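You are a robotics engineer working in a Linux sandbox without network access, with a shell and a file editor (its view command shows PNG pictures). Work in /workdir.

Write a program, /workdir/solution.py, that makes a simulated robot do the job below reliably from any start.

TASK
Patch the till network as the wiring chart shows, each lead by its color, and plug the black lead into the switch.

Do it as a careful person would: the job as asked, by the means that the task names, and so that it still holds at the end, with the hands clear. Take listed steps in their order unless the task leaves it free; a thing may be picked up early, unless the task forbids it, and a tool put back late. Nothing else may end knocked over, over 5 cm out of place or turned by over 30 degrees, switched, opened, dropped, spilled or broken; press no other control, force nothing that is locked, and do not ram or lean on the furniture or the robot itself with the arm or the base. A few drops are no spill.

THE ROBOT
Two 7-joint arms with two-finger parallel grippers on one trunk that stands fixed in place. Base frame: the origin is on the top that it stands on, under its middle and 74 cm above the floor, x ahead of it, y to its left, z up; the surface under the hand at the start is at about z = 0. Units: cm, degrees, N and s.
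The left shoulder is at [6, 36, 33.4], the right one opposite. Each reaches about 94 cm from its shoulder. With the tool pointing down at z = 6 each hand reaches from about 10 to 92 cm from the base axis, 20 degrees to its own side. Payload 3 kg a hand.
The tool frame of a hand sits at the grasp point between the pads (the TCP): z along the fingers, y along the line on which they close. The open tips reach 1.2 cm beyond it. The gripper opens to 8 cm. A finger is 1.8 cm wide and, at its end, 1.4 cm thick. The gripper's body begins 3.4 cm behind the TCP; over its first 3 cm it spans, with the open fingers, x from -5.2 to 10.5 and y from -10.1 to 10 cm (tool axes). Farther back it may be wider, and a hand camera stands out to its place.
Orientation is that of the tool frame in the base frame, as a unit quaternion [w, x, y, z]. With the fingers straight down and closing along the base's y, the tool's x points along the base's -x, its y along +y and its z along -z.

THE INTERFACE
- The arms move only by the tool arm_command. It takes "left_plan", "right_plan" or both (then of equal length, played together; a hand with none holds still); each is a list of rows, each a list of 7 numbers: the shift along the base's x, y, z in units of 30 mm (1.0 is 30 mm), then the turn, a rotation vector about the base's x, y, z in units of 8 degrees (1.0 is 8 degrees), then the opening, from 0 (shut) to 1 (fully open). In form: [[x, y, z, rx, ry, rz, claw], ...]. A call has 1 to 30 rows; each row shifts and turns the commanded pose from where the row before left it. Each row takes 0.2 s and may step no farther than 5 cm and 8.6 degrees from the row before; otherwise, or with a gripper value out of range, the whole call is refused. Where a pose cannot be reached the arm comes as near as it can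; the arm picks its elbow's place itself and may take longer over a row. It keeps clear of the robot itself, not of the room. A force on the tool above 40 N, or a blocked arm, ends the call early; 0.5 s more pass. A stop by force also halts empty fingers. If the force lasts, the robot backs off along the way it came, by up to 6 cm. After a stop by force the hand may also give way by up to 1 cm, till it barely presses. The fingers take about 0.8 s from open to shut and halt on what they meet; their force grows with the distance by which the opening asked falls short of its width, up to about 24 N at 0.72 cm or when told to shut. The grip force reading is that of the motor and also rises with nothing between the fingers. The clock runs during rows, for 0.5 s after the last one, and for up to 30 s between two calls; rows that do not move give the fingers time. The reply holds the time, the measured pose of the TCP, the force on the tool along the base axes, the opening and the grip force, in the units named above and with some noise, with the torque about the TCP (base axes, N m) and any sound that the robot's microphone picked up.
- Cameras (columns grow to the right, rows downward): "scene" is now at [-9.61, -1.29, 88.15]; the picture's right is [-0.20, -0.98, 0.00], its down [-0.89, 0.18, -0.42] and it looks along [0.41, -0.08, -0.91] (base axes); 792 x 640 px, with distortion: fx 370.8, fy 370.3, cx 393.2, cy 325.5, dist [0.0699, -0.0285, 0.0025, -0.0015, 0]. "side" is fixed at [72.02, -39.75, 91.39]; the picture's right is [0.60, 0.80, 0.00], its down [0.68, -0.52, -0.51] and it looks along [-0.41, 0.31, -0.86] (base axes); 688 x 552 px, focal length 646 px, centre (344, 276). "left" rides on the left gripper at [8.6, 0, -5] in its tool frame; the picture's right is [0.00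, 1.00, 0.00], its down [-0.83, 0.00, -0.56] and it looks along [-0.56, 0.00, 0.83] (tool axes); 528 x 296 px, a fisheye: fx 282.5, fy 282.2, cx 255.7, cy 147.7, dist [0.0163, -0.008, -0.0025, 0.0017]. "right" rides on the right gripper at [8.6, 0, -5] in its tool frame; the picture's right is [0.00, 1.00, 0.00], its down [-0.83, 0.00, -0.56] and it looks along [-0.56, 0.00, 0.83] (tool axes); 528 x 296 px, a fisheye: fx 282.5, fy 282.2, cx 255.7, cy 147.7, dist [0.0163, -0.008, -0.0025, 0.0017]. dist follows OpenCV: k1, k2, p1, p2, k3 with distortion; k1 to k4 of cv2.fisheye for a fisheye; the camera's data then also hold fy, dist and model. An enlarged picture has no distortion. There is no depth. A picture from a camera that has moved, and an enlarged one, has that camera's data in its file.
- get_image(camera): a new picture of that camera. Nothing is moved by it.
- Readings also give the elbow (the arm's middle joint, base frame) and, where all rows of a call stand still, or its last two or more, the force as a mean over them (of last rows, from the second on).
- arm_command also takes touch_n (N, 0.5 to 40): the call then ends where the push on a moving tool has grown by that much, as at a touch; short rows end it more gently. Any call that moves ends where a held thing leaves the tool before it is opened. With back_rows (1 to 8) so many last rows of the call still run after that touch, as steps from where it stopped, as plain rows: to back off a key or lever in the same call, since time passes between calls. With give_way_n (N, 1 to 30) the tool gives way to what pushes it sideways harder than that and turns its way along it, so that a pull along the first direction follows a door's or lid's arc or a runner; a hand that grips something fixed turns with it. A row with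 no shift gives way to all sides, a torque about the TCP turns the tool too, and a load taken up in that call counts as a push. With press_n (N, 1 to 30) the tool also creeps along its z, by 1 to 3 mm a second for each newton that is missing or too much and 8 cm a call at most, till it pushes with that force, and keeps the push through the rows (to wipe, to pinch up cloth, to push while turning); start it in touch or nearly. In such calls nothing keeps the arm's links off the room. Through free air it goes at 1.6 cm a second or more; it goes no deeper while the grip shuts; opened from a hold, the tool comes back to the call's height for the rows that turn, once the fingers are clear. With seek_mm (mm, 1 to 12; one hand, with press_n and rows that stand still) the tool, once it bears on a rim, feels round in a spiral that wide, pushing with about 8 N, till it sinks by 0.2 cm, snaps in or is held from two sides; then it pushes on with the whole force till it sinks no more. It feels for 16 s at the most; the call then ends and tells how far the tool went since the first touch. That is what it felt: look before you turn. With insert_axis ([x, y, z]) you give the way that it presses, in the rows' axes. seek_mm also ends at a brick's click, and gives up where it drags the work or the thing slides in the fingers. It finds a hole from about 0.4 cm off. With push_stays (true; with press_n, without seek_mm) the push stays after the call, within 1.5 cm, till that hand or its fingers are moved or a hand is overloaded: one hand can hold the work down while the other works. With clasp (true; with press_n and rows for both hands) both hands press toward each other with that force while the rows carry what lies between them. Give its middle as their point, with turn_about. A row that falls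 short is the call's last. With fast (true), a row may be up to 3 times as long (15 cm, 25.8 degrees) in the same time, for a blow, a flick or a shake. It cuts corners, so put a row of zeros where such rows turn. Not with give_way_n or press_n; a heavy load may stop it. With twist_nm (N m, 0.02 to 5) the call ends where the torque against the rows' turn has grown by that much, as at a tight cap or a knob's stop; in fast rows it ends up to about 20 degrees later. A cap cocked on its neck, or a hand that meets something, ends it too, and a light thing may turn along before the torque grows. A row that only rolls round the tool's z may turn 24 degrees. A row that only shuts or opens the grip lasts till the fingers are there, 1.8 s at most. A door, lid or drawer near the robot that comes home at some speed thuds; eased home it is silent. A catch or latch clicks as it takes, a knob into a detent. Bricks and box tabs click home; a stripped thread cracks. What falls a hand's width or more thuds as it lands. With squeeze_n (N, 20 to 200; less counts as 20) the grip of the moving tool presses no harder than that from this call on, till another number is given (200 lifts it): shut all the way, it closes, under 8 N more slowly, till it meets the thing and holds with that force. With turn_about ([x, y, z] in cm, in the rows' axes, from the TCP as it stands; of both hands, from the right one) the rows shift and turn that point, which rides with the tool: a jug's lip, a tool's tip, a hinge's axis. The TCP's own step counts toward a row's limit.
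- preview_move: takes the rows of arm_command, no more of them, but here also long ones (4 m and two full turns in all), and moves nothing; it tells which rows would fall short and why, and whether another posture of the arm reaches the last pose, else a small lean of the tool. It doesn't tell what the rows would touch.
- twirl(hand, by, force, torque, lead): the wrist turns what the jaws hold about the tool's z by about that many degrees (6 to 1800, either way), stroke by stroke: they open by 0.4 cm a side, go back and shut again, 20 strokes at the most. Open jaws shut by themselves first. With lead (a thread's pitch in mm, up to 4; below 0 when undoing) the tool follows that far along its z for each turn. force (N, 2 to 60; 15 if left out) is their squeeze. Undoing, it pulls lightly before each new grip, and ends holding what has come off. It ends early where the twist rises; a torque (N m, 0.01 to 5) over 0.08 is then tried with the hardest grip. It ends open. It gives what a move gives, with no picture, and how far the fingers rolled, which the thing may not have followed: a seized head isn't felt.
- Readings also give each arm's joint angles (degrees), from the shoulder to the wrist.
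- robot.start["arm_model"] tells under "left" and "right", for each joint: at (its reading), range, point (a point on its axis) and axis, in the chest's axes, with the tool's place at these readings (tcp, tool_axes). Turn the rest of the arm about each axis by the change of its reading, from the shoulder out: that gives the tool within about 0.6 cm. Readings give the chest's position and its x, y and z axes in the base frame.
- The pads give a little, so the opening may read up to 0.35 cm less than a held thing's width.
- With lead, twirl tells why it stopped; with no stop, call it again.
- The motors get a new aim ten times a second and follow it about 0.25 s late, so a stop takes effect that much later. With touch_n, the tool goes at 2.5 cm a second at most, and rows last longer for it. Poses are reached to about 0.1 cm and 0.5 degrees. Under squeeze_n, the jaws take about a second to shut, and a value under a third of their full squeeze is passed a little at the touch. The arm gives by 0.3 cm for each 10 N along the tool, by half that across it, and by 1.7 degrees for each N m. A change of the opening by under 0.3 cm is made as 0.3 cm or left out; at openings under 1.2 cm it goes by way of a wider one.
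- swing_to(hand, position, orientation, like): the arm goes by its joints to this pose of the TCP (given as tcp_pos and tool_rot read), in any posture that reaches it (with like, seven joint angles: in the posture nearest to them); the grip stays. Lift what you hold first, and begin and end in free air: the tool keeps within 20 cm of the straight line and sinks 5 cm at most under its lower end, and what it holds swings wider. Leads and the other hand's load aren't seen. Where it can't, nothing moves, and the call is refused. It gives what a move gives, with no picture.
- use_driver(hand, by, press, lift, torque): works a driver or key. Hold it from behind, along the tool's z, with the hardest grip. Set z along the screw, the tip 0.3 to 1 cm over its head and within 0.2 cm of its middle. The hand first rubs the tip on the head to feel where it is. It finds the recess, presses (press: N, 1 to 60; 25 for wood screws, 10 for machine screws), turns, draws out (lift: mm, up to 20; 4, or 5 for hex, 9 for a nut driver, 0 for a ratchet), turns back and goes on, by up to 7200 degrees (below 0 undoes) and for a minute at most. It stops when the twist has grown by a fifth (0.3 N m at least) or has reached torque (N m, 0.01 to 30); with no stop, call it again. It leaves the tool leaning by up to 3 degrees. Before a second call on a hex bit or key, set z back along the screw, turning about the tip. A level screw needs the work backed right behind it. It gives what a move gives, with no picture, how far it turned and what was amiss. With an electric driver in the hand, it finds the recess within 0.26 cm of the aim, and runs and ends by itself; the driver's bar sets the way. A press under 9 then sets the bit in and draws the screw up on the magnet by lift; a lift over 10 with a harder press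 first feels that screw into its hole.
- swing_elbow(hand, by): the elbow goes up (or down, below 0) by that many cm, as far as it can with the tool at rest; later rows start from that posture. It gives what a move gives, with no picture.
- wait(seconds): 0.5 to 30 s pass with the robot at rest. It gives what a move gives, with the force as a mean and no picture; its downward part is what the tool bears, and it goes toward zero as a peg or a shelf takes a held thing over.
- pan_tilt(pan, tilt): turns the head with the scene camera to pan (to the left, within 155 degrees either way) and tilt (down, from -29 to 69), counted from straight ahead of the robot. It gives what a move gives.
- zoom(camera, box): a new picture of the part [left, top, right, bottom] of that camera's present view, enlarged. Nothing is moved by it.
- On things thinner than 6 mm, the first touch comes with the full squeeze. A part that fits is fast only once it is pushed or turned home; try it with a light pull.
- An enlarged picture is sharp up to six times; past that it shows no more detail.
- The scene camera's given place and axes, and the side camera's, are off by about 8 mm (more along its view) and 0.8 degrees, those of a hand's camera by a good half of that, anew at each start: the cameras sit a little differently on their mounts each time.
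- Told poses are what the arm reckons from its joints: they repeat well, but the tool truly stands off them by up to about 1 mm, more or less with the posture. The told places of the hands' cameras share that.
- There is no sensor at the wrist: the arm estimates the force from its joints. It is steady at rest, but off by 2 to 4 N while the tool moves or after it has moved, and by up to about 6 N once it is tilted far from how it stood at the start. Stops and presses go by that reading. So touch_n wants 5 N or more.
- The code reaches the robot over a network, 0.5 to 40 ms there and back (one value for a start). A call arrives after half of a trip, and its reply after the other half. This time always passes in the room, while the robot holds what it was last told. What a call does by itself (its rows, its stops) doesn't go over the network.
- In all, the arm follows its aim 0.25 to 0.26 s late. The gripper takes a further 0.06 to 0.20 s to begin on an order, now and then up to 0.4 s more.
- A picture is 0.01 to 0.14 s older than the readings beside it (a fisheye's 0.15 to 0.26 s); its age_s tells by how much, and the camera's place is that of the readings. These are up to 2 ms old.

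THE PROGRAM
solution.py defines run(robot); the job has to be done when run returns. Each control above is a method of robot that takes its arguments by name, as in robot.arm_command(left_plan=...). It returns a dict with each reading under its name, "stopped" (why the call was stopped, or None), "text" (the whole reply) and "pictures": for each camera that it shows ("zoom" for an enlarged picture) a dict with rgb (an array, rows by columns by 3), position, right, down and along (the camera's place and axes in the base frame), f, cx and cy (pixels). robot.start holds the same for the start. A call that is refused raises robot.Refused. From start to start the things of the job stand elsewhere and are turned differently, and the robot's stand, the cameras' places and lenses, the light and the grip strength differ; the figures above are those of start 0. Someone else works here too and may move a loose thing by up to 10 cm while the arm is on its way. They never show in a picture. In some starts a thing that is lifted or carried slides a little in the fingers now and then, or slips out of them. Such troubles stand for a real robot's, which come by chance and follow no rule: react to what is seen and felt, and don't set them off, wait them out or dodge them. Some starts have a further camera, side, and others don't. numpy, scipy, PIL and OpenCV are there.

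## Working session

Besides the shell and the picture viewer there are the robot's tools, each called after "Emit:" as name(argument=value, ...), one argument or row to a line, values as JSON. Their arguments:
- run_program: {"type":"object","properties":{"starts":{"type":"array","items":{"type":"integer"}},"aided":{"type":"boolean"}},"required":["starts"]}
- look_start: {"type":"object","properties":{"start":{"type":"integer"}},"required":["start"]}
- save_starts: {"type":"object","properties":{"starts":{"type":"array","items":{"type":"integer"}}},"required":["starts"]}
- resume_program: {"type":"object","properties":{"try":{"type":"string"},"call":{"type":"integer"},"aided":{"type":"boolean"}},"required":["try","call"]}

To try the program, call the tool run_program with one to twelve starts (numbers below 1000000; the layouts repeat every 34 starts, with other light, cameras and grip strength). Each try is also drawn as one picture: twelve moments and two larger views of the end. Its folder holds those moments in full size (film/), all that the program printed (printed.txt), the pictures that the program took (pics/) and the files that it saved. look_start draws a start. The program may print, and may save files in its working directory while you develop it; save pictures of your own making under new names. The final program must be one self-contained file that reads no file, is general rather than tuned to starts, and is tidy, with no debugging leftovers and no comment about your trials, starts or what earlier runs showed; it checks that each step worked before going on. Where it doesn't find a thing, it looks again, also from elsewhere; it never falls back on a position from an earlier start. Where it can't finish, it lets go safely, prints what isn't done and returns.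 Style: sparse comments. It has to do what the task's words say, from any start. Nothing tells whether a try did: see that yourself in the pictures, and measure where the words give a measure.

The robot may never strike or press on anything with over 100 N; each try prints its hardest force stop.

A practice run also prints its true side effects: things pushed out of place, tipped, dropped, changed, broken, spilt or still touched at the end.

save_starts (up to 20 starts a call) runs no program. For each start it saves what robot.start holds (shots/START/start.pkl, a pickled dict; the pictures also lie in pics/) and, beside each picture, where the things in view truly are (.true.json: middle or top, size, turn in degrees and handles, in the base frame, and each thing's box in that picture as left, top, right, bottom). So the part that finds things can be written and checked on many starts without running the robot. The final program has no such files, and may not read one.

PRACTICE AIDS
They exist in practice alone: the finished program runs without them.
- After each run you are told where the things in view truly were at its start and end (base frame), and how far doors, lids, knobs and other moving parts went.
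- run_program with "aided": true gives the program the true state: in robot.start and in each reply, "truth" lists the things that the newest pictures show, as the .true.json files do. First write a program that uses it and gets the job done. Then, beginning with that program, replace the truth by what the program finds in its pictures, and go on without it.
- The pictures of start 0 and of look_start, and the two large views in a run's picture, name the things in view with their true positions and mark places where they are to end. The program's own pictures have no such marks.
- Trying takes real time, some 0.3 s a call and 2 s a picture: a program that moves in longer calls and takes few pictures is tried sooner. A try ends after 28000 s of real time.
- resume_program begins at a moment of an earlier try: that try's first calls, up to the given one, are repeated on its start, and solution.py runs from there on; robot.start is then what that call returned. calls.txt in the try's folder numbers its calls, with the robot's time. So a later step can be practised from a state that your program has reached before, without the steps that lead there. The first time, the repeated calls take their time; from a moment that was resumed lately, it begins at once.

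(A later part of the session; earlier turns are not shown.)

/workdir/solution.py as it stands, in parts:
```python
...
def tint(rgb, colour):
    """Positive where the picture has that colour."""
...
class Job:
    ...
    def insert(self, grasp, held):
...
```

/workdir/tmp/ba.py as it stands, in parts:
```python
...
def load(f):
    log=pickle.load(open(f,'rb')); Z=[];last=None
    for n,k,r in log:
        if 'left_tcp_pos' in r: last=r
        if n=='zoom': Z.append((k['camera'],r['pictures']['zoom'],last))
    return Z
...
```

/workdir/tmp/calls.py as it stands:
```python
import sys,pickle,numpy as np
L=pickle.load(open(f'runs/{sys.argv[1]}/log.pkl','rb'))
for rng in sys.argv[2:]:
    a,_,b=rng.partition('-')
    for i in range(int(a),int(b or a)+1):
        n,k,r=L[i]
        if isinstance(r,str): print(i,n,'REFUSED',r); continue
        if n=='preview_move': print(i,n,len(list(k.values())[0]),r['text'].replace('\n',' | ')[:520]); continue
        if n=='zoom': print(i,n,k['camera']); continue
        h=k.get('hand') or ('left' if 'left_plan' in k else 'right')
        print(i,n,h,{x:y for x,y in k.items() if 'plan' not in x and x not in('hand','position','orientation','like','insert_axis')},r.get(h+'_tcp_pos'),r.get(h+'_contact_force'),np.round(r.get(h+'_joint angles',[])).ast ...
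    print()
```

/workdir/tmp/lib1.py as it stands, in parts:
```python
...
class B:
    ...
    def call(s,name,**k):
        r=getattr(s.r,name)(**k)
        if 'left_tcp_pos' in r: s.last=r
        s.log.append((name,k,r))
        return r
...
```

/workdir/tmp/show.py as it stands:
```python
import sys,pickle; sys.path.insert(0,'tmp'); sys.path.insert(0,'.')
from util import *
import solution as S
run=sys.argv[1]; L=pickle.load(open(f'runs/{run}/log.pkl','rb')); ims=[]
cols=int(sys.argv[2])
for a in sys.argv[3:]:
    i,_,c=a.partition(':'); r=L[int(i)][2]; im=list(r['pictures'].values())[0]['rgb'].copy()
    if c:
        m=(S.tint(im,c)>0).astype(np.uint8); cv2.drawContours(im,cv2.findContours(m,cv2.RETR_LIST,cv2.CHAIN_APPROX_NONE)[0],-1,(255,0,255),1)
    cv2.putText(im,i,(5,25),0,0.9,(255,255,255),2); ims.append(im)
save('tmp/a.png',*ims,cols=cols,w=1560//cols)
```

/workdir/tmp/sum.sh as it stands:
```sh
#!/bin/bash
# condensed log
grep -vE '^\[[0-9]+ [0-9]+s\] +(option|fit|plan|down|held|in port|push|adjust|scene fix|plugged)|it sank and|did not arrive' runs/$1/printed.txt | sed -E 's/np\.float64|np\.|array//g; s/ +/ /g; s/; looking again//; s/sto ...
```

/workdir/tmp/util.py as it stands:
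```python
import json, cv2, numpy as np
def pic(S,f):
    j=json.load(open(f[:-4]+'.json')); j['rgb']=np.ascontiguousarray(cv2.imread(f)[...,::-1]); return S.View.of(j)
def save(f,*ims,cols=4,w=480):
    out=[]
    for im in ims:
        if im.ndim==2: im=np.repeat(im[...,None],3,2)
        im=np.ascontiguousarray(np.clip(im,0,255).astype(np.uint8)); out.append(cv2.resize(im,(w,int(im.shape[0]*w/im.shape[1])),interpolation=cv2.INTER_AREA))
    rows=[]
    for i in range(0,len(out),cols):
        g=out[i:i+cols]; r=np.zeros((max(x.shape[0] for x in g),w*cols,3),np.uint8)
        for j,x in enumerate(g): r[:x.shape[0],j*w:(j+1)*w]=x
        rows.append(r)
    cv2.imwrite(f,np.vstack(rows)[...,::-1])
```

View /workdir/tmp/a.png

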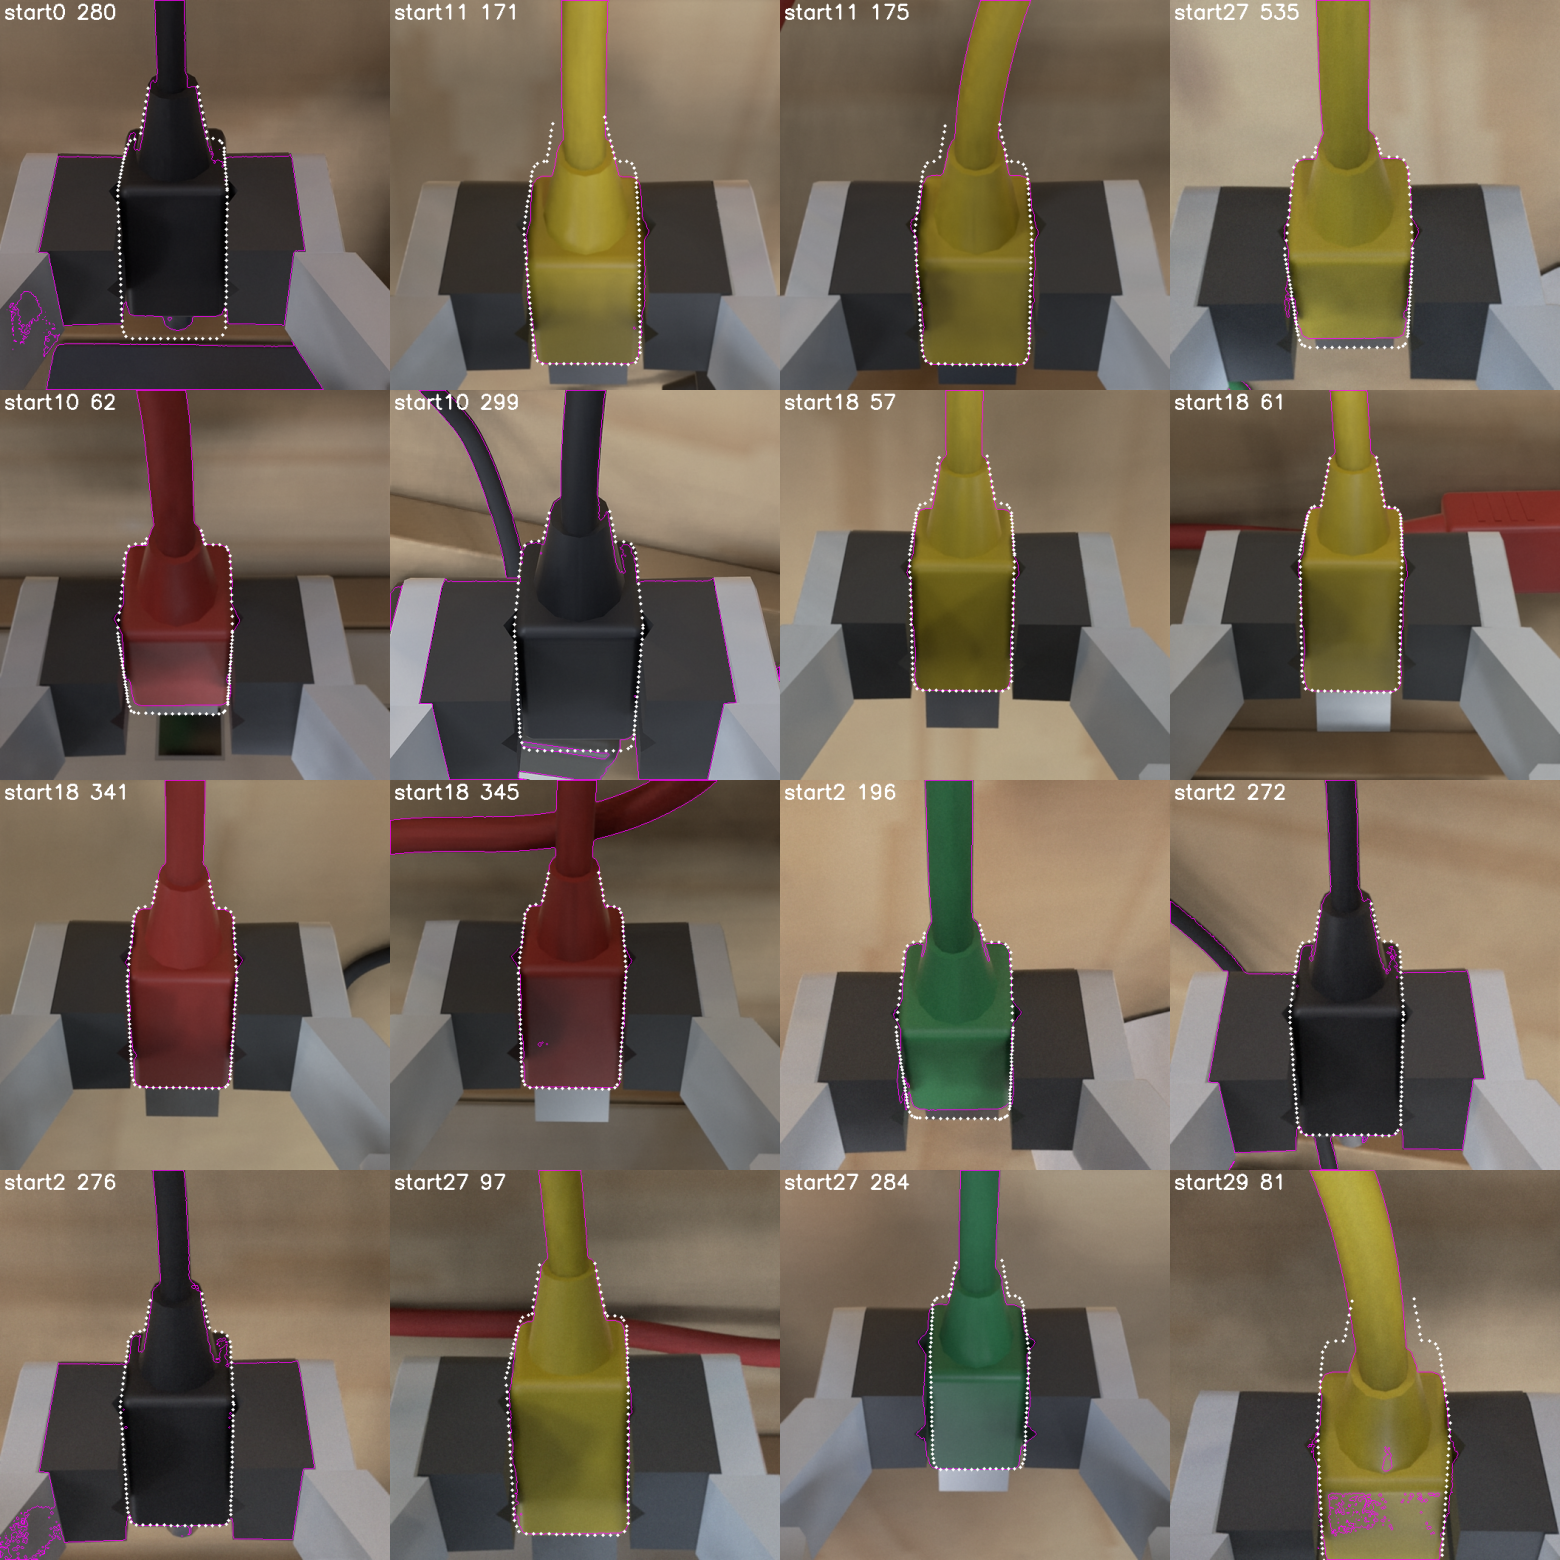

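```bash
cd /workdir && cat > tmp/lens.py <<'E'
import pickle,glob,numpy as np,sys
sys.path.insert(0,'.')
from solution import *
for s in range(34):
    st=pickle.load(open(f'shots/{s}/start.pkl','rb')); o=[]
    for h in('left','right'):
        p=st['pictures'][h]; R=Rotation.from_quat(np.roll(st[h+'_tool_rot'],-1)).as_matrix()
        o+=[p['rgb'].shape[:2],round(p['f']),round(p['cx']),round(p['cy']),p.get('model'),(R.T@(np.array(p['position'])-st[h+'_tcp_pos'])).round(1),(R.T@p['along']).round(2)]
    print(s,*o[:7],o[8], st['pictures']['scene']['rgb'].shape[:2], round(st['pictures']['scene']['f']))
print(p.keys())
E
python3 tmp/lens.py; python3 - <<'E'
import pickle,glob,numpy as np
for f in sorted(glob.glob('/workdir/tmp/held_*.pkl')):
    d=pickle.load(open(f,'rb'))[0]; print(f[17:],round(d['f']),d['centre'],d['rgb'].shape,d['T'][:3,3].round(2),d['T'][:3,2].round(2))
E
```

```text
0 (296, 528) 282 256 148 fisheye [ 8.5 -0.1 -5.2] [-0.56  0.    0.83] 282 (640, 792) 371
1 (296, 528) 282 256 148 fisheye [ 8.5 -0.1 -5.2] [-0.56 -0.    0.83] 282 (640, 792) 369
2 (296, 528) 282 256 148 fisheye [ 8.7 -0.  -5.2] [-0.56 -0.    0.83] 282 (640, 792) 358
3 (296, 528) 282 256 148 fisheye [ 8.9 -0.  -5. ] [-0.56  0.    0.83] 282 (640, 792) 350
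4 (296, 528) 282 256 148 fisheye [ 8.7 -0.1 -5.2] [-0.56 -0.    0.83] 282 (640, 792) 336
5 (296, 528) 282 256 148 fisheye [ 8.5  0.  -5.2] [-0.56  0.    0.83] 282 (640, 792) 325
6 (296, 528) 282 256 148 fisheye [ 8.5  0.1 -5.2] [-0.56 -0.    0.83] 282 (640, 792) 390
7 (296, 528) 282 256 148 fisheye [ 8.8 -0.1 -5.2] [-0.56 -0.    0.83] 282 (640, 792) 344
8 (296, 528) 282 256 148 fisheye [ 8.8  0.  -5.2] [-0.56 -0.    0.83] 282 (640, 792) 362
9 (296, 528) 282 256 148 fisheye [ 8.5 -0.1 -5.2] [-0.56  0.    0.83] 282 (640, 792) 412
10 (296, 528) 282 256 148 fisheye [ 8.5 -0.2 -5.2] [-0.56 -0.    0.83] 282 (640, 792) 384
11 (296, 528) 282 256 148 fisheye [ 8.7  0.2 -5.2] [-0.56  0.    0.83] 282 (640, 792) 370
12 (296, 528) 282 256 148 fisheye [ 8.7 -0.1 -5.2] [-0.56  0.    0.83] 282 (640, 792) 343
13 (296, 528) 282 256 148 fisheye [ 8.6 -0.1 -5.2] [-0.56 -0.    0.83] 282 (640, 792) 342
14 (296, 528) 282 256 148 fisheye [ 8.7  0.  -5.2] [-0.56 -0.    0.83] 282 (640, 792) 325
15 (296, 528) 282 256 148 fisheye [ 8.7  0.1 -5.2] [-0.56 -0.    0.83] 282 (640, 792) 332
16 (296, 528) 282 256 148 fisheye [ 8.5  0.1 -5.2] [-0.56  0.    0.83] 282 (640, 792) 325
17 (296, 528) 282 256 148 fisheye [ 8.5 -0.  -5.2] [-0.56 -0.    0.83] 282 (640, 792) 322
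18 (296, 528) 282 256 148 fisheye [ 8.8  0.  -5.2] [-0.56 -0.    0.83] 282 (640, 792) 332
19 (296, 528) 282 256 148 fisheye [ 8.6  0.1 -5.2] [-0.56  0.    0.83] 282 (640, 792) 348
20 (296, 528) 282 256 148 fisheye [ 8.5  0.1 -5.2] [-0.56 -0.    0.83] 282 (640, 792) 342
21 (296, 528) 282 256 148 fisheye [ 8.5 -0.1 -5.2] [-0.56  0.    0.83] 282 (640, 792) 336
22 (296, 528) 282 256 148 fisheye [ 8.5  0.  -5.2] [-0.56  0.    0.83] 282 (640, 792) 400
23 (296, 528) 282 256 148 fisheye [ 8.6 -0.1 -5.1] [-0.56 -0.    0.83] 282 (640, 792) 399
24 (296, 528) 282 256 148 fisheye [ 8.7 -0.1 -5.2] [-0.56 -0.    0.83] 282 (640, 792) 326
25 (296, 528) 282 256 148 fisheye [ 8.8 -0.1 -5.2] [-0.56  0.    0.83] 282 (640, 792) 377
26 (296, 528) 282 256 148 fisheye [ 8.8  0.  -5.2] [-0.56  0.    0.83] 282 (640, 792) 330
27 (296, 528) 282 256 148 fisheye [ 8.4 -0.  -5.1] [-0.56  0.    0.83] 282 (640, 792) 400
28 (296, 528) 282 256 148 fisheye [ 8.8  0.  -5.2] [-0.56  0.    0.83] 282 (640, 792) 394
29 (296, 528) 282 256 148 fisheye [ 8.6  0.1 -5.2] [-0.56 -0.    0.83] 282 (640, 792) 335
30 (296, 528) 282 256 148 fisheye [ 8.4  0.  -5.2] [-0.56  0.    0.83] 282 (640, 792) 373
31 (296, 528) 282 256 148 fisheye [ 8.6 -0.1 -5.2] [-0.56 -0.    0.83] 282 (640, 792) 349
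32 (296, 528) 282 256 148 fisheye [ 8.7 -0.1 -5.2] [-0.56  0.    0.83] 282 (640, 792) 344
33 (296, 528) 282 256 148 fisheye [ 8.6  0.2 -5.2] [-0.56 -0.    0.83] 282 (640, 792) 373
dict_keys(['position', 'right', 'down', 'along', 'f', 'cx', 'cy', 'fy', 'dist', 'model', 'age_s', 'rgb'])
_016_start0.pkl 936 [262.7 -63.1] (528, 528, 3) [-8.78  0.36  5.56] [ 0.56 -0.01 -0.83]
_016_start1.pkl 936 [262.7 -63.1] (528, 528, 3) [-7.77  0.44  4.9 ] [ 0.56  0.   -0.83]
_016_start11.pkl 936 [262.7 -63.1] (528, 528, 3) [-8.43 -0.12  5.04] [ 0.56 -0.   -0.83]
_016_start27.pkl 936 [262.7 -63.1] (528, 528, 3) [-9.16 -0.23  6.01] [ 0.57  0.01 -0.82]
_017_start10.pkl 936 [262.7 -63.1] (528, 528, 3) [-8.89  0.14  5.14] [ 0.56  0.01 -0.83]
_017_start17.pkl 936 [262.7 -63.1] (528, 528, 3) [-7.77  0.08  4.39] [ 0.56  0.01 -0.83]
_017_start18.pkl 936 [262.7 -63.1] (528, 528, 3) [-8.62  0.3   5.88] [ 0.55  0.   -0.83]
_017_start2.pkl 936 [262.7 -63.1] (528, 528, 3) [-8.89  0.2   5.1 ] [ 0.56  0.   -0.83]
_017_start24.pkl 936 [262.7 -63.1] (528, 528, 3) [-8.6   0.43  5.78] [ 0.56 -0.01 -0.83]
_017_start27.pkl 936 [262.7 -63.1] (528, 528, 3) [-8.13  0.3   4.55] [ 0.57 -0.   -0.82]
_017_start29.pkl 936 [262.7 -63.1] (528, 528, 3) [-7.93 -0.09  3.87] [ 0.56 -0.01 -0.83]
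_017_start3.pkl 936 [262.7 -63.1] (528, 528, 3) [-8.62  0.16  6.25] [ 0.56 -0.   -0.83]
_017_start4.pkl 936 [262.7 -63.1] (528, 528, 3) [-8.49  0.19  4.37] [ 0.56 -0.   -0.83]
_017_start8.pkl 936 [262.7 -63.1] (528, 528, 3) [-8.35  0.59  4.99] [ 0.55  0.01 -0.83]
```

```bash
cd /workdir && diff -rq src tmp/src_v4; grep -vE "option|plugged" runs/017_start4/printed.txt | grep -n "green" | sed -E 's/ +/ /g' | cut -c1-170 | head -20; python3 tmp/calls.py 017_start4 130-137 | cut -c1-220; python3 tmp/calls.py 017_start27 97-101 | cut -c1-220;  python3 tmp/calls.py 017_start24 228-233 | cut -c1-220
```

```text
92:[275 456s] DO green 1 cable right [-27.48 -19.81 1.26 107.87 0. 0. ] False
94:[281 468s] DO green 1 cable right [-28.55 -15.15 1.42 99.42 12. 0. ] False
96:[287 479s] DO green 4 cable left [-23.25 -45.49 1.26 -77.67 0. 0. ] False
102:[308 513s] DO green 4 plug left [-12.92 -48.72 1.33 -76.07 0. 0. ] True
122:the green plug does not go into PORT 1; looking again
123:[364 649s] DO green 4 cable left [-18.49 -25.06 1.26 5. 0. 0. ] False
129:[385 686s] DO green 4 plug left [ -9.4 -45.16 1.33 -26.76 0. 0. ] True
130 preview_move 19 every row is in reach
131 arm_command right {'touch_n': 15.0} [19.18, -10.06, 6.4] [1.2, 1.9, -1.7] [23, 2, 35, 174, -16, 5, -31] None
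132 arm_command right {'touch_n': 12} [19.17, -10.09, 1.25] [1.9, 2.5, -1.7] [54, 20, -8, 161, -80, -3, 21] None
133 arm_command right {} [19.17, -10.08, 1.25] [0.8, 1.4, -1.6] [54, 20, -8, 161, -80, -3, 21] None
134 arm_command right {} [19.13, -10.18, 6.46] [0.5, 1.3, -1.2] [17, 2, 41, 174, -16, 5, -32] None
135 swing_to right {} [30.4, -14.39, 9.95] [-4.0, 17.5, -8.6] [10, -5, 32, 169, -10, 16, -31] stopped (right hand): the force on the tool passed its limit at 49 N (the readings are from after the stop); the commanded pos
136 arm_command right {} [30.39, -14.81, 33.26] [0.1, 1.1, -0.8] [22, -44, 17, 156, 12, 67, -52] None
137 swing_to right {} [42.3, -36.22, 35.49] [0.5, 1.1, -0.9] [0, -34, 0, 148, 0, 66, -21] None

97 zoom right
98 arm_command right {} [30.83, 37.05, 3.89] [0.9, -0.6, 0.2] [50, 80, 47, 46, -42, 73, 82] None
99 arm_command right {} [31.29, 37.14, 3.83] [2.0, 1.4, -1.6] [50, 80, 47, 44, -42, 73, 81] None
100 arm_command right {'press_n': 27, 'seek_mm': 3} [33.06, 37.16, 4.28] [0.2, -1.8, 1.2] [52, 84, 48, 35, -38, 77, 75] stopped in row 8 (right hand): the force on the tool passed its limit at 52 N (the readings are from
101 arm_command right {} [33.06, 37.15, 4.27] [1.1, 0.9, -0.3] [52, 84, 48, 35, -38, 77, 75] None

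228 arm_command right {} [13.68, 17.92, 1.48] [0.1, -3.2, 2.6] [79, 34, 4, 132, 11, 3, -23] None
229 arm_command right {} [13.69, 17.52, 6.43] [-0.9, -1.4, -1.6] [80, 25, 3, 136, 10, 8, -22] None
230 preview_move 12 every row is in reach
231 arm_command right {'touch_n': 15.0} [20.13, 7.73, 6.38] [-0.3, -0.7, -0.8] [58, 18, 14, 150, 13, 1, -36] None
232 arm_command right {'touch_n': 12} [20.09, 7.77, 1.48] [-0.9, -0.7, -0.5] [59, 28, 13, 147, 12, -6, -36] stopped in row 11 (right hand): the force on the tool passed its limit at 40 N (the readings are from after the 
233 arm_command right {} [20.09, 7.76, 1.47] [-0.9, -0.9, -0.6] [59, 28, 13, 147, 12, -6, -36] None
```

```bash
cd /workdir && grep -vE "option|plugged" runs/017_start4/printed.txt | grep -E "^\[(3[0-9][0-9]|4[0-9][0-9]) |#" | sed -E 's/ +/ /g; s/the (right|left) tool went since the first touch//; s/stopped in row//' | cut -c1-190 | head -50
```

```text
 # 69  8 (left hand): it sank and bears again, or is held from two sides []
 # 70 None ['heard: snap']
 # 112  8 (left hand): the held thing left the tool []
 # 135 stopped (right hand): the force on the tool passed its limit at 49 N (the readings are from after the stop); t []
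 # 184  8 (right hand): it sank and bears again, or is held from two sides ['heard: snap']
 # 222  8 (left hand): it sank and bears again, or is held from two sides ['heard: snap']
 # 270  8 (right hand): it sank and bears again, or is held from two sides ['heard: snap']
[300 496s] destinations [(array([-13. , -50. , -79.17]), np.float64(4.6), np.True_, np.float64(0.96)), (array([-13. , -48. , -79.17]), np.float64(5.0), np.True_, np.float64(1.0))]
[308 513s] DO green 4 plug left [-12.92 -48.72 1.33 -76.07 0. 0. ] True
[313 521s] fit [-12.44 -50.57 0.7 -76.45 0. 0. ] [-12.5 -50.43 0.49 -77.33 4.86 0.89] 0.766 err [ 0.85 -0.83 -0.3 87.52 4.86]
[314 521s] plan plug [-12.85 -48.88 1.33 -77.33 0. 0. ] 3.0 0.711
[316 523s] fit [-12.39 -50.82 0.7 -76.08 0. 0. ] [-12.45 -50.63 0.45 -76.13 9.86 -0.56] 0.963 err [ 0.9 -1.03 -0.34 88.73 9.86]
[317 523s] plan plug [-12.83 -49.1 1.33 -76.13 0. 0. ] 3.0 1.419
[319 526s] down [ 0.01 0.03 -0.03 0.07 -0.09 -0.07] [1.3 0.4 2.1]
[320 528s] width 1.33
[322 530s] held [ 1.61 0.05 -0.7 0.08 8.87 0.1 ] 0.874 1.33 [-12.37 -50.59 5.84 -75.96 8.78 0.03] err [ -0.1 -0.79 -0.15 -27.11 8.78]
[326 542s] held [ 1.61 -0.02 -0.79 -0.65 5.12 0.76] 0.894 1.33 [ -4.8 -24.57 3.32 -0.96 -3.59 0.4 ] err [ 1.13 -0.74 -0.37 -91.1 5.41]
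[329 558s] push {'press_n': 27, 'seek_mm': 3} [': [0.06, -0.01, -0.83]'] [ -2.16 -24.43 3.52 0.38 -5.27 0.13] [-6.89 -2.92 2.4 ]
[329 558s] depth 0.661 pitch 0 False [ 1.16 -0.03 -0.81 -0.2 -0.14 0.83] [-6.89 -2.92 2.4 ] err [ 1.18 -0.72 -0.31 -88.42 7.85]
[330 560s] push {'press_n': 30} [] [ -2.15 -24.41 3.53 -0.07 -5.73 0.45] [-28.69 -5.17 6.9 ]
[331 562s] push {'press_n': 30} [] [ -2.14 -24.4 3.53 -0.07 -5.85 0.45] [-31.69 -5.08 7.8 ]
[332 564s] push {'press_n': 2} [] [ -2.14 -24.27 3.54 0.61 -5.16 0.14] [-3.2 -1.41 0.6 ]
[335 567s] held [ 1.31 -0. -0.76 -0.13 3.66 0.05] 1.0 1.33 [ -4.71 -24.42 3.41 0.59 -1.5 -0.4 ] err [ 0.95 -0.69 -0.18 -91.55 6.5 ]
[338 588s] push {'press_n': 27, 'seek_mm': 3} [': [0.03, 0.08, 0.23]'] [ -2.08 -24.31 4.04 0.17 -4.01 0.92] [-9.5 0.08 0.8 ]
[338 588s] depth 0.467 pitch 0 False [ 0.97 0.1 0.15 0.05 -0.35 0.96] [-9.5 0.08 0.8 ] err [ 0.92 -0.67 -0.2 -82.16 6.65]
[341 591s] held [ 1.01 -0.01 -0.65 0.13 1.22 0.67] 1.0 1.33 [ -4.46 -24.42 3.48 0.52 3.74 0.32] err [ 1.05 -0.57 -0.01 -127.62 3.74]
[344 612s] push {'press_n': 27, 'seek_mm': 3} [': [0.05, 0.07, -0.18]'] [ -2.17 -24.27 4.07 -0.67 1.26 0.35] [ -6.69 -3.72 -12.9 ]
[344 612s] depth 0.146 pitch 3 False [ 0.65 0.12 -0.23 -0.52 -0.52 1.02] [ -6.69 -3.72 -12.9 ] err [ 0.59 -0.66 -0.05 -81.68 5.48]
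[364 649s] DO green 4 cable left [-18.49 -25.06 1.26 5. 0. 0. ] False
[370 657s] plan cable [-18.48 -25.16 1.26 2.15 0. 0. ] 2.0 6.621
[373 659s] plan cable [-18.48 -25.16 1.26 6.42 0. 0. ] 2.0 6.571
[375 662s] down [-0.05 -0.05 0. -0.32 -0.1 0.23] [1.3 0.2 0.4]
[376 664s] width 0.41
[377 666s] destinations [(array([ -9., -44., -10.]), np.float64(4.3), np.True_, np.float64(1.0)), (array([ -9., -44., 5.]), np.float64(4.3), np.True_, np.float64(1.0))]
[385 686s] DO green 4 plug left [ -9.4 -45.16 1.33 -26.76 0. 0. ] True
[390 695s] fit [ -7.8 -46. 0.7 -27.74 0. 0. ] [ -7.83 -45.99 0.39 -27.94 10.79 -0.4 ] 0.848 err [ 1.13 -0.03 -0.4 89.92 9.79]
[391 695s] plan plug [ -9.22 -45.26 1.33 -27.94 0. 0. ] 3.0 1.74
[393 697s] fit [ -7.62 -46.18 0.7 -28.75 0. 0. ] [ -7.72 -46.09 0.39 -27.68 9.14 0.01] 0.917 err [ 1.24 -0.12 -0.4 90.18 8.14]
[394 697s] plan plug [ -9.12 -45.36 1.33 -27.68 0. 0. ] 3.0 1.581
[396 700s] down [ 0.08 -0.12 0.01 -0.31 -0.11 -0.03] [1. 0.7 1.2]
[397 702s] width 1.33
[399 704s] held [ 1.46 -0.08 -0.66 -0.89 13.75 0.07] 0.99 1.33 [ -7.76 -46.14 5.81 -28.87 13.64 0.04] err [ 1.34 -0.19 -0.08 92.99 11.64]
[403 715s] held [ 1.46 -0.03 -0.72 -0.43 7.09 0.27] 0.99 1.33 [ -4.67 -24.37 3.21 0.52 -0.6 0.15] err [ 1.18 -0.64 -0.38 -91.62 5.4 ]
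[406 736s] push {'press_n': 27, 'seek_mm': 3} [': [0.11, 0.16, -0.34]'] [ -1.98 -24.24 3.94 -0. -7.11 -0.47] [-7.79 -2.42 0.1 ]
[406 736s] depth 0.672 pitch 0 False [ 1.17 0.15 -0.36 -0.4 -0.02 -0.25] [-7.79 -2.42 0.1 ] err [ 1.25 -0.65 -0.25 -94.51 6.98]
[407 738s] push {'press_n': 30} [] [ -1.97 -24.25 3.96 -0.03 -7.8 0.79] [-29.49 -3.67 5.2 ]
[408 740s] push {'press_n': 30} [] [ -1.97 -24.25 3.96 -0.03 -7.8 0.79] [-29.59 -3.57 5.4 ]
[409 742s] push {'press_n': 2} [] [ -1.98 -24.24 3.99 0.51 -6.88 0.37] [-3.2 -0.81 -0.3 ]
[412 745s] held [ 1.16 -0.02 -0.6 -0.02 8.01 -0.14] 0.99 1.33 [ -4.67 -24.39 3.46 0.53 6.86 -0.6 ] err [ 1.14 -0.59 -0.03 -117.61 7.86]
[415 760s] push {'press_n': 27, 'seek_mm': 3} [': [0.03, 0.54, 0.67]'] [ -2.07 -23.88 4.14 -0.32 0.8 0.23] [-7.59 -3.12 -4. ]
```

```bash
cd /workdir && python3 tmp/calls.py 017_start9 1012-1019 930-936 | grep -v preview | cut -c1-190; python3 tmp/show.py 017_start4 4 295 313 316 322 326 393 399 403 && cp tmp/a.png tmp/b.png; python3 tmp/show.py 017_start9 4 334 330 576 932 1007 1012 1015 1023; python3 - <<'E'
import cv2,numpy as np
a=cv2.imread('/workdir/tmp/a.png');b=cv2.imread('/workdir/tmp/b.png');cv2.imwrite('/workdir/tmp/a.png',np.vstack([b,a]))
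E
```

```text
1012 zoom left
1014 arm_command left {} [29.53, 13.27, 8.8] [-0.3, -1.1, -1.9] [29, -1, 11, 170, -22, 8, 63] None
1015 zoom left
1017 arm_command left {} [29.85, 13.31, 5.95] [0.5, -0.7, -1.3] [30, 8, 4, 165, -50, 4, 83] None
1018 arm_command left {'touch_n': 12} [30.03, 13.27, 2.96] [0.3, -2.4, 1.2] [40, 16, -9, 160, -69, 0, 101] None
1019 arm_command left {'press_n': 7} [28.04, 13.32, 2.7] [1.3, -2.2, 0.4] [46, 17, -14, 160, -77, -1, 111] stopped in row 8 (left hand): the force on the tool passed its limit at 194 N (the 

931 arm_command right {} [28.84, 13.74, 8.92] [-1.3, -1.6, -0.1] [58, 23, 7, 129, -16, 27, 79] None
932 zoom right
934 arm_command right {} [29.18, 13.77, 6.08] [-1.4, -1.9, -0.5] [59, 27, 6, 128, -18, 24, 80] None
935 arm_command right {'touch_n': 12} [29.45, 13.79, 3.03] [-1.6, -1.2, -1.5] [60, 32, 4, 126, -19, 21, 81] None
936 arm_command right {'press_n': 7} [29.1, 13.86, 2.75] [-0.5, -1.6, 0.7] [60, 32, 4, 126, -19, 20, 81] stopped in row 5 (right hand): the force on the tool passed its limit at 74 N (the re
```

View /workdir/tmp/a.png

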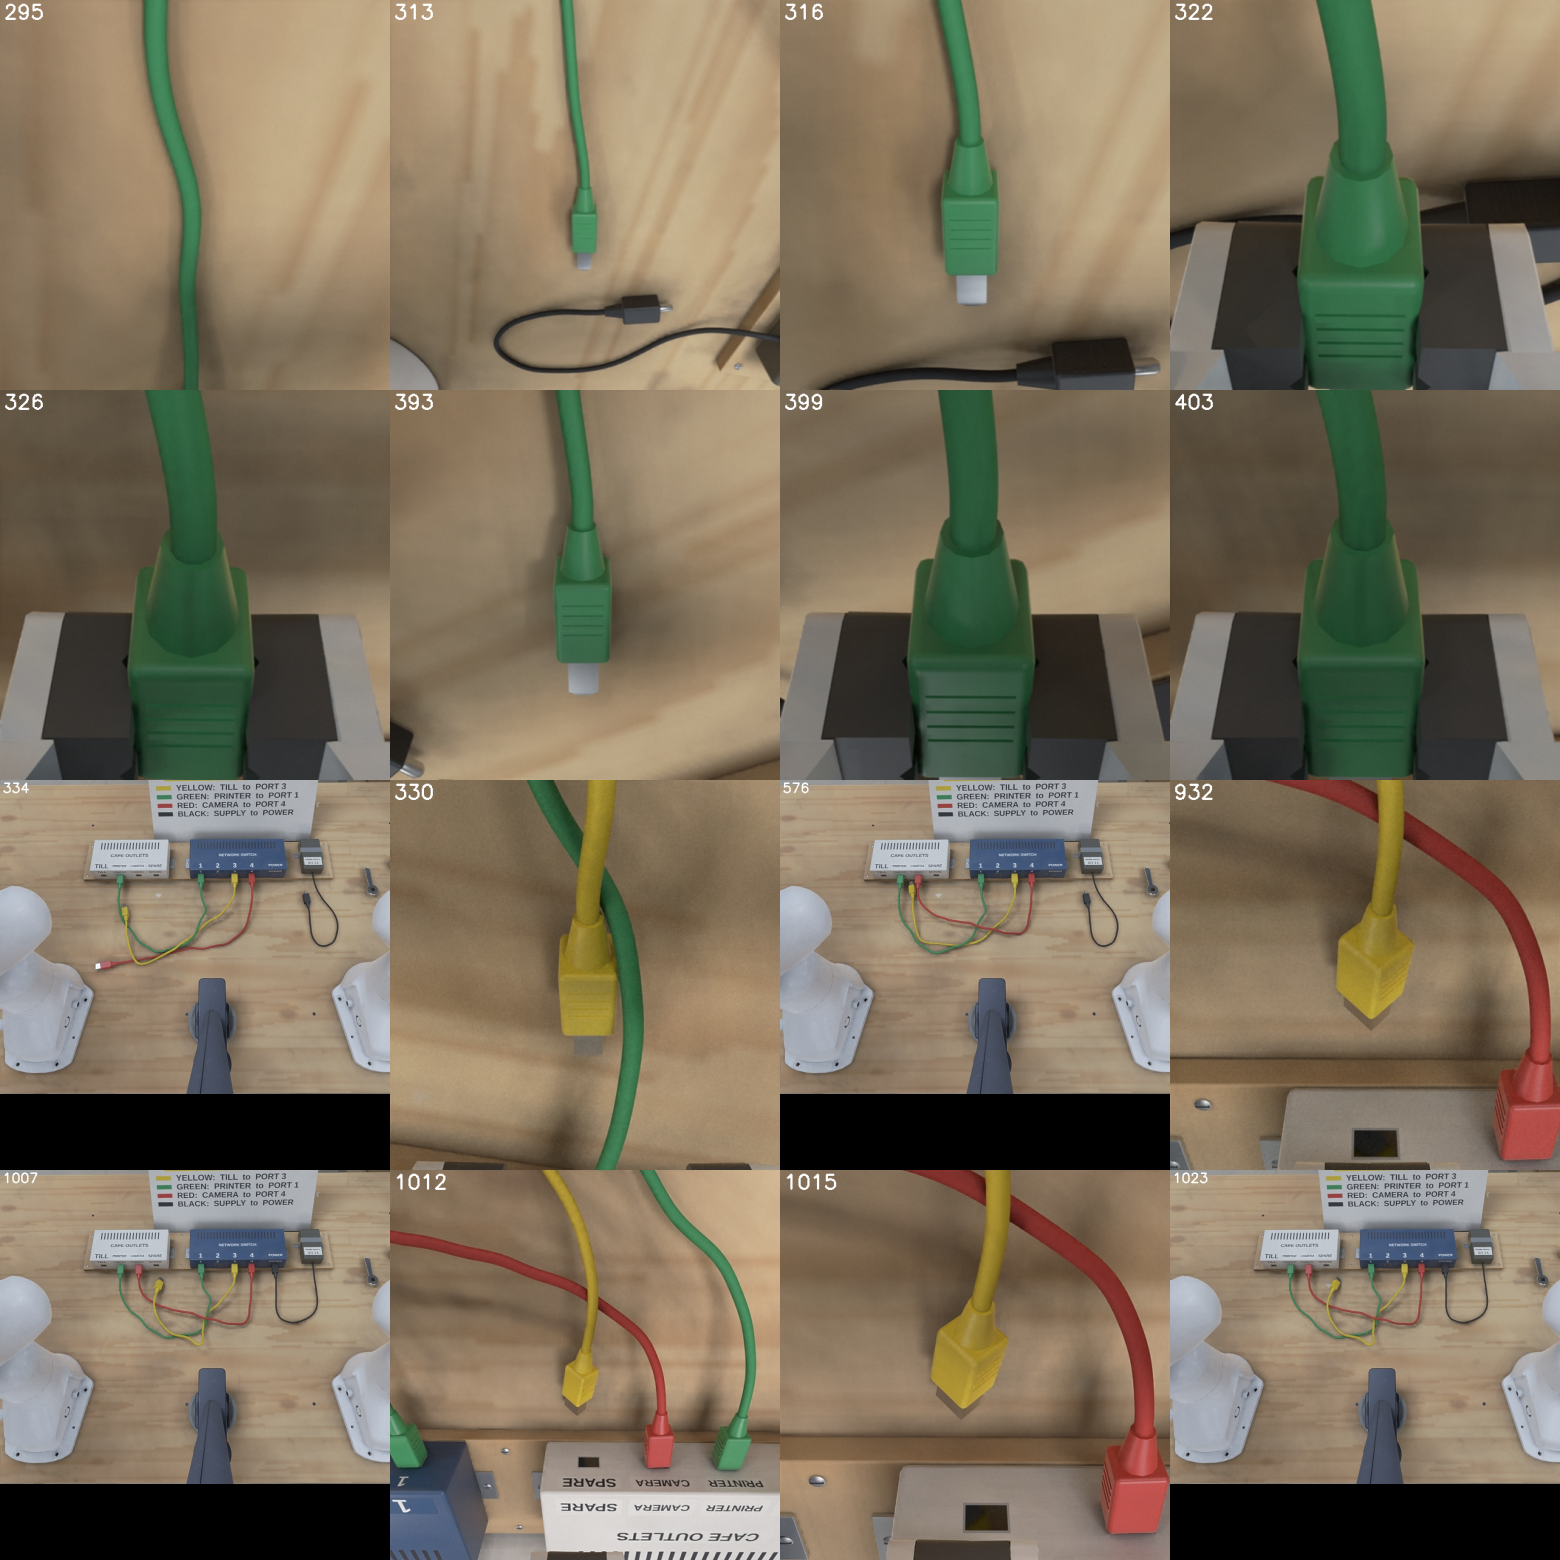

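```bash
cd /workdir && cat > tmp/rolls.py <<'E'
import sys,pickle,numpy as np
run,col=sys.argv[1:3]; L=pickle.load(open(f'runs/{run}/log.pkl','rb')); last=None
for i,(n,k,r) in enumerate(L):
    if isinstance(r,dict) and r.get('truth') and n=='zoom' and k['camera']=='scene':
        t=r['truth']; t=t['things'] if isinstance(t,dict) else t
        s=[(np.round(x['centre'],0).tolist(),round(x['yaw']/5)*5,round(x['tilt']/5)*5) for x in t if 'plug' in x['name'] and x['name'].startswith(col)]
        if s!=last: print(i,s)
        last=s
print([x for x in t if 'plug' in x['name']][0])
E
python3 tmp/rolls.py 017_start4 green; tmp/sum.sh 017_start4 120 | grep -v "^ \(File\|~\|self\|action\|return\|went\|arm\|yaw\|u,\|raise\|\^\)" | head -48; grep -h "width" runs/01[67]*/printed.txt | awk '$NF>1 && $NF<1.8{print $NF}' | sort | uniq -c | tr '\n' ' '; python3 tmp/show.py 017_start9 4 231 242 401 583 585 600 603 477
```

```text
7 [([5.0, 22.0, 1.0], 10, 90), ([13.0, -24.0, 1.0], -170, 90)]
308 [([1.0, 26.0, 1.0], -60, 90), ([22.0, -17.0, 1.0], 105, 90)]
352 [([-11.0, 32.0, 1.0], -65, 90), ([23.0, 8.0, 1.0], 160, 95)]
385 [([-5.0, 21.0, 1.0], -60, 90), ([26.0, -13.0, 1.0], 150, 90)]
{'name': 'yellow plug', 'centre': [33.9, 32.0, 3.4], 'size': [1.5, 1.4, 3.8], 'yaw': -88.0, 'tilt': 89, 'foot_top_z': [2.7, 4.1]}
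[49 73s] DO yellow 6 plug left [ -4.18 -32.13 1.86 -86.43 0. 13. ] True
[60 87s] width 1.41
[69 104s] depth 1.177 pitch 0 False [ 1.68 -0.01 -0.04 -1.02 -1.6 1.15]
 # 70 None ['heard: snap']
[77 118s] DO yellow 0 cable right [-11.18 -10.85 1.26 76.83 0. 0. ] False
the yellow lead cannot be taken that way
[88 137s] DO yellow 0 cable right [-11.15 -10.84 1.26 256.4 0. 0. ] False
the yellow lead cannot be taken that way
[99 157s] DO red 7 plug left [-11.89 -48.77 1.33 -90.83 0. 0. ] True
[111 172s] width 1.41
 # 112  8 (left hand): the held thing left the tool []
[116 182s] DO yellow 0 cable right [-13.57 -20.93 1.26 90.54 0. 0. ] False
[128 197s] width 0.38
[129 199s] destinations [(([-15. , -14. , 83.04]), (12.6), True_, (0.72)), (([-15. , -12. , 83.04]), (14.7), True_, (0.4
 # 135 stopped (right hand): the force on the tool passed its limit at 49 N 
the right arm was stopped on its way
[139 224s] DO yellow 0 cable left [ -18.24 -33.45 1.26 -245.62 0. 0. ] False
[151 242s] width 0.36
[152 244s] destinations [(([-19. , -20. , 100.88]), (6.5), True_, (0.96)), (([-21. , -18. , 100.88]), (7.6), True_, (0.9
[160 259s] DO yellow 0 plug right [-21.44 -22.4 1.58 112.19 0. 5. ] True
[172 274s] width 1.41
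[184 300s] depth 1.349 pitch 0 True [ 1.85 -0.03 0.02 0.09 -2.44 1.73]
[189 309s] DO red 2 plug left [-11.04 -3.97 1.62 -90. -30. 0. ] False
the red plug is no longer there
[201 330s] DO red 7 plug left [-11.57 -49.52 1.33 -88.2 0. 0. ] True
[213 345s] width 1.41
[222 364s] depth 1.366 pitch 0 True [ 1.87 -0.01 -0.02 -0.21 -0.8 0.51]
[227 372s] DO red 2 cable right [-14.74 -14.83 1.26 83.81 0. 0. ] False
[239 387s] width 0.36
[240 389s] destinations [(([-15. , -16. , 83.06]), (8.9), True_, (0.88)), (([-17. , -16. , 98.06]), (9.0), True_, (0.93)
[248 410s] DO red 2 plug right [-22.78 -13.98 1.51 75. 14. 0. ] True
[260 426s] width 1.43
[270 446s] depth 1.293 pitch 0 True [ 1.79 -0.02 0. -0.24 -1.51 0.7 ]
[275 456s] DO green 1 cable right [-27.48 -19.81 1.26 107.87 0. 0. ] False
the right arm cannot get there
[281 468s] DO green 1 cable right [-28.55 -15.15 1.42 99.42 12. 0. ] False
the right arm cannot get there
[287 479s] DO green 4 cable left [-23.25 -45.49 1.26 -77.67 0. 0. ] False
[299 493s] width 0.36
[300 496s] destinations [(([-13. , -50. , -79.17]), (4.6), True_, (0.96)), (([-13. , -48. , -79.17]), (5.0), True_, (1.0
[308 513s] DO green 4 plug left [-12.92 -48.72 1.33 -76.07 0. 0. ] True
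[320 528s] width 1.33
[329 558s] depth 0.661 pitch 0 False [ 1.16 -0.03 -0.81 -0.2 -0.14 0.83]
[338 588s] depth 0.467 pitch 0 False [ 0.97 0.1 0.15 0.05 -0.35 0.96]
[344 612s] depth 0.146 pitch 3 False [ 0.65 0.12 -0.23 -0.52 -0.52 1.02]
the green plug does not go into PORT 1
[364 649s] DO green 4 cable left [-18.49 -25.06 1.26 5. 0. 0. ] False
[376 664s] width 0.41
      2 1.33       2 1.38       1 1.39      11 1.4      27 1.41       2 1.42      27 1.43      82 1.44       7 1.46       2 1.47       1 1.5       1 1.58 Traceback (most recent call last):
  File "/workdir/tmp/show.py", line 7, in <module>
    i,_,c=a.partition(':'); r=L[int(i)][2]; im=list(r['pictures'].values())[0]['rgb'].copy()
                                               ~~~~~~~~~~~~~~~~~~~~~~~~~~~~^^^
IndexError: list index out of range
```

```bash
cd /workdir && cat > tmp/show.py <<'E'
import sys,pickle; sys.path.insert(0,'tmp'); sys.path.insert(0,'.')
from util import *
import solution as S
"""show.py RUN cols item... ; item = [RUN/]call[:colour]; the last zoom at or before the call"""
run=sys.argv[1]; cols=int(sys.argv[2]); ims=[]; Ls={}
for a in sys.argv[3:]:
    if '/' in a: run,a=a.split('/')
    if run not in Ls: Ls={run:pickle.load(open(f'runs/{run}/log.pkl','rb'))}
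    L=Ls[run]; i,_,c=a.partition(':'); i=int(i)
    while L[i][0]!='zoom': i-=1
    im=list(L[i][2]['pictures'].values())[0]['rgb'].copy()
    if L[i][1]['camera']=='scene' and im.shape[0]>500: im=im[:int(im.shape[0]*.9)].copy()
    if c:
        m=(S.tint(im,c)>0).astype(np.uint8); cv2.drawContours(im,cv2.findContours(m,cv2.RETR_LIST,cv2.CHAIN_APPROX_NONE)[0],-1,(255,0,255),1)
    cv2.putText(im,f'{run.split("start")[1]}/{i}',(5,25),0,0.9,(255,255,255),2); ims.append(im)
save('tmp/a.png',*ims,cols=cols,w=1560//cols)
E
python3 tmp/show.py 017_start9 4 231 242 401 585 603 477 017_start4/49 77 84 139 189 275
```

```text
(no output)
```

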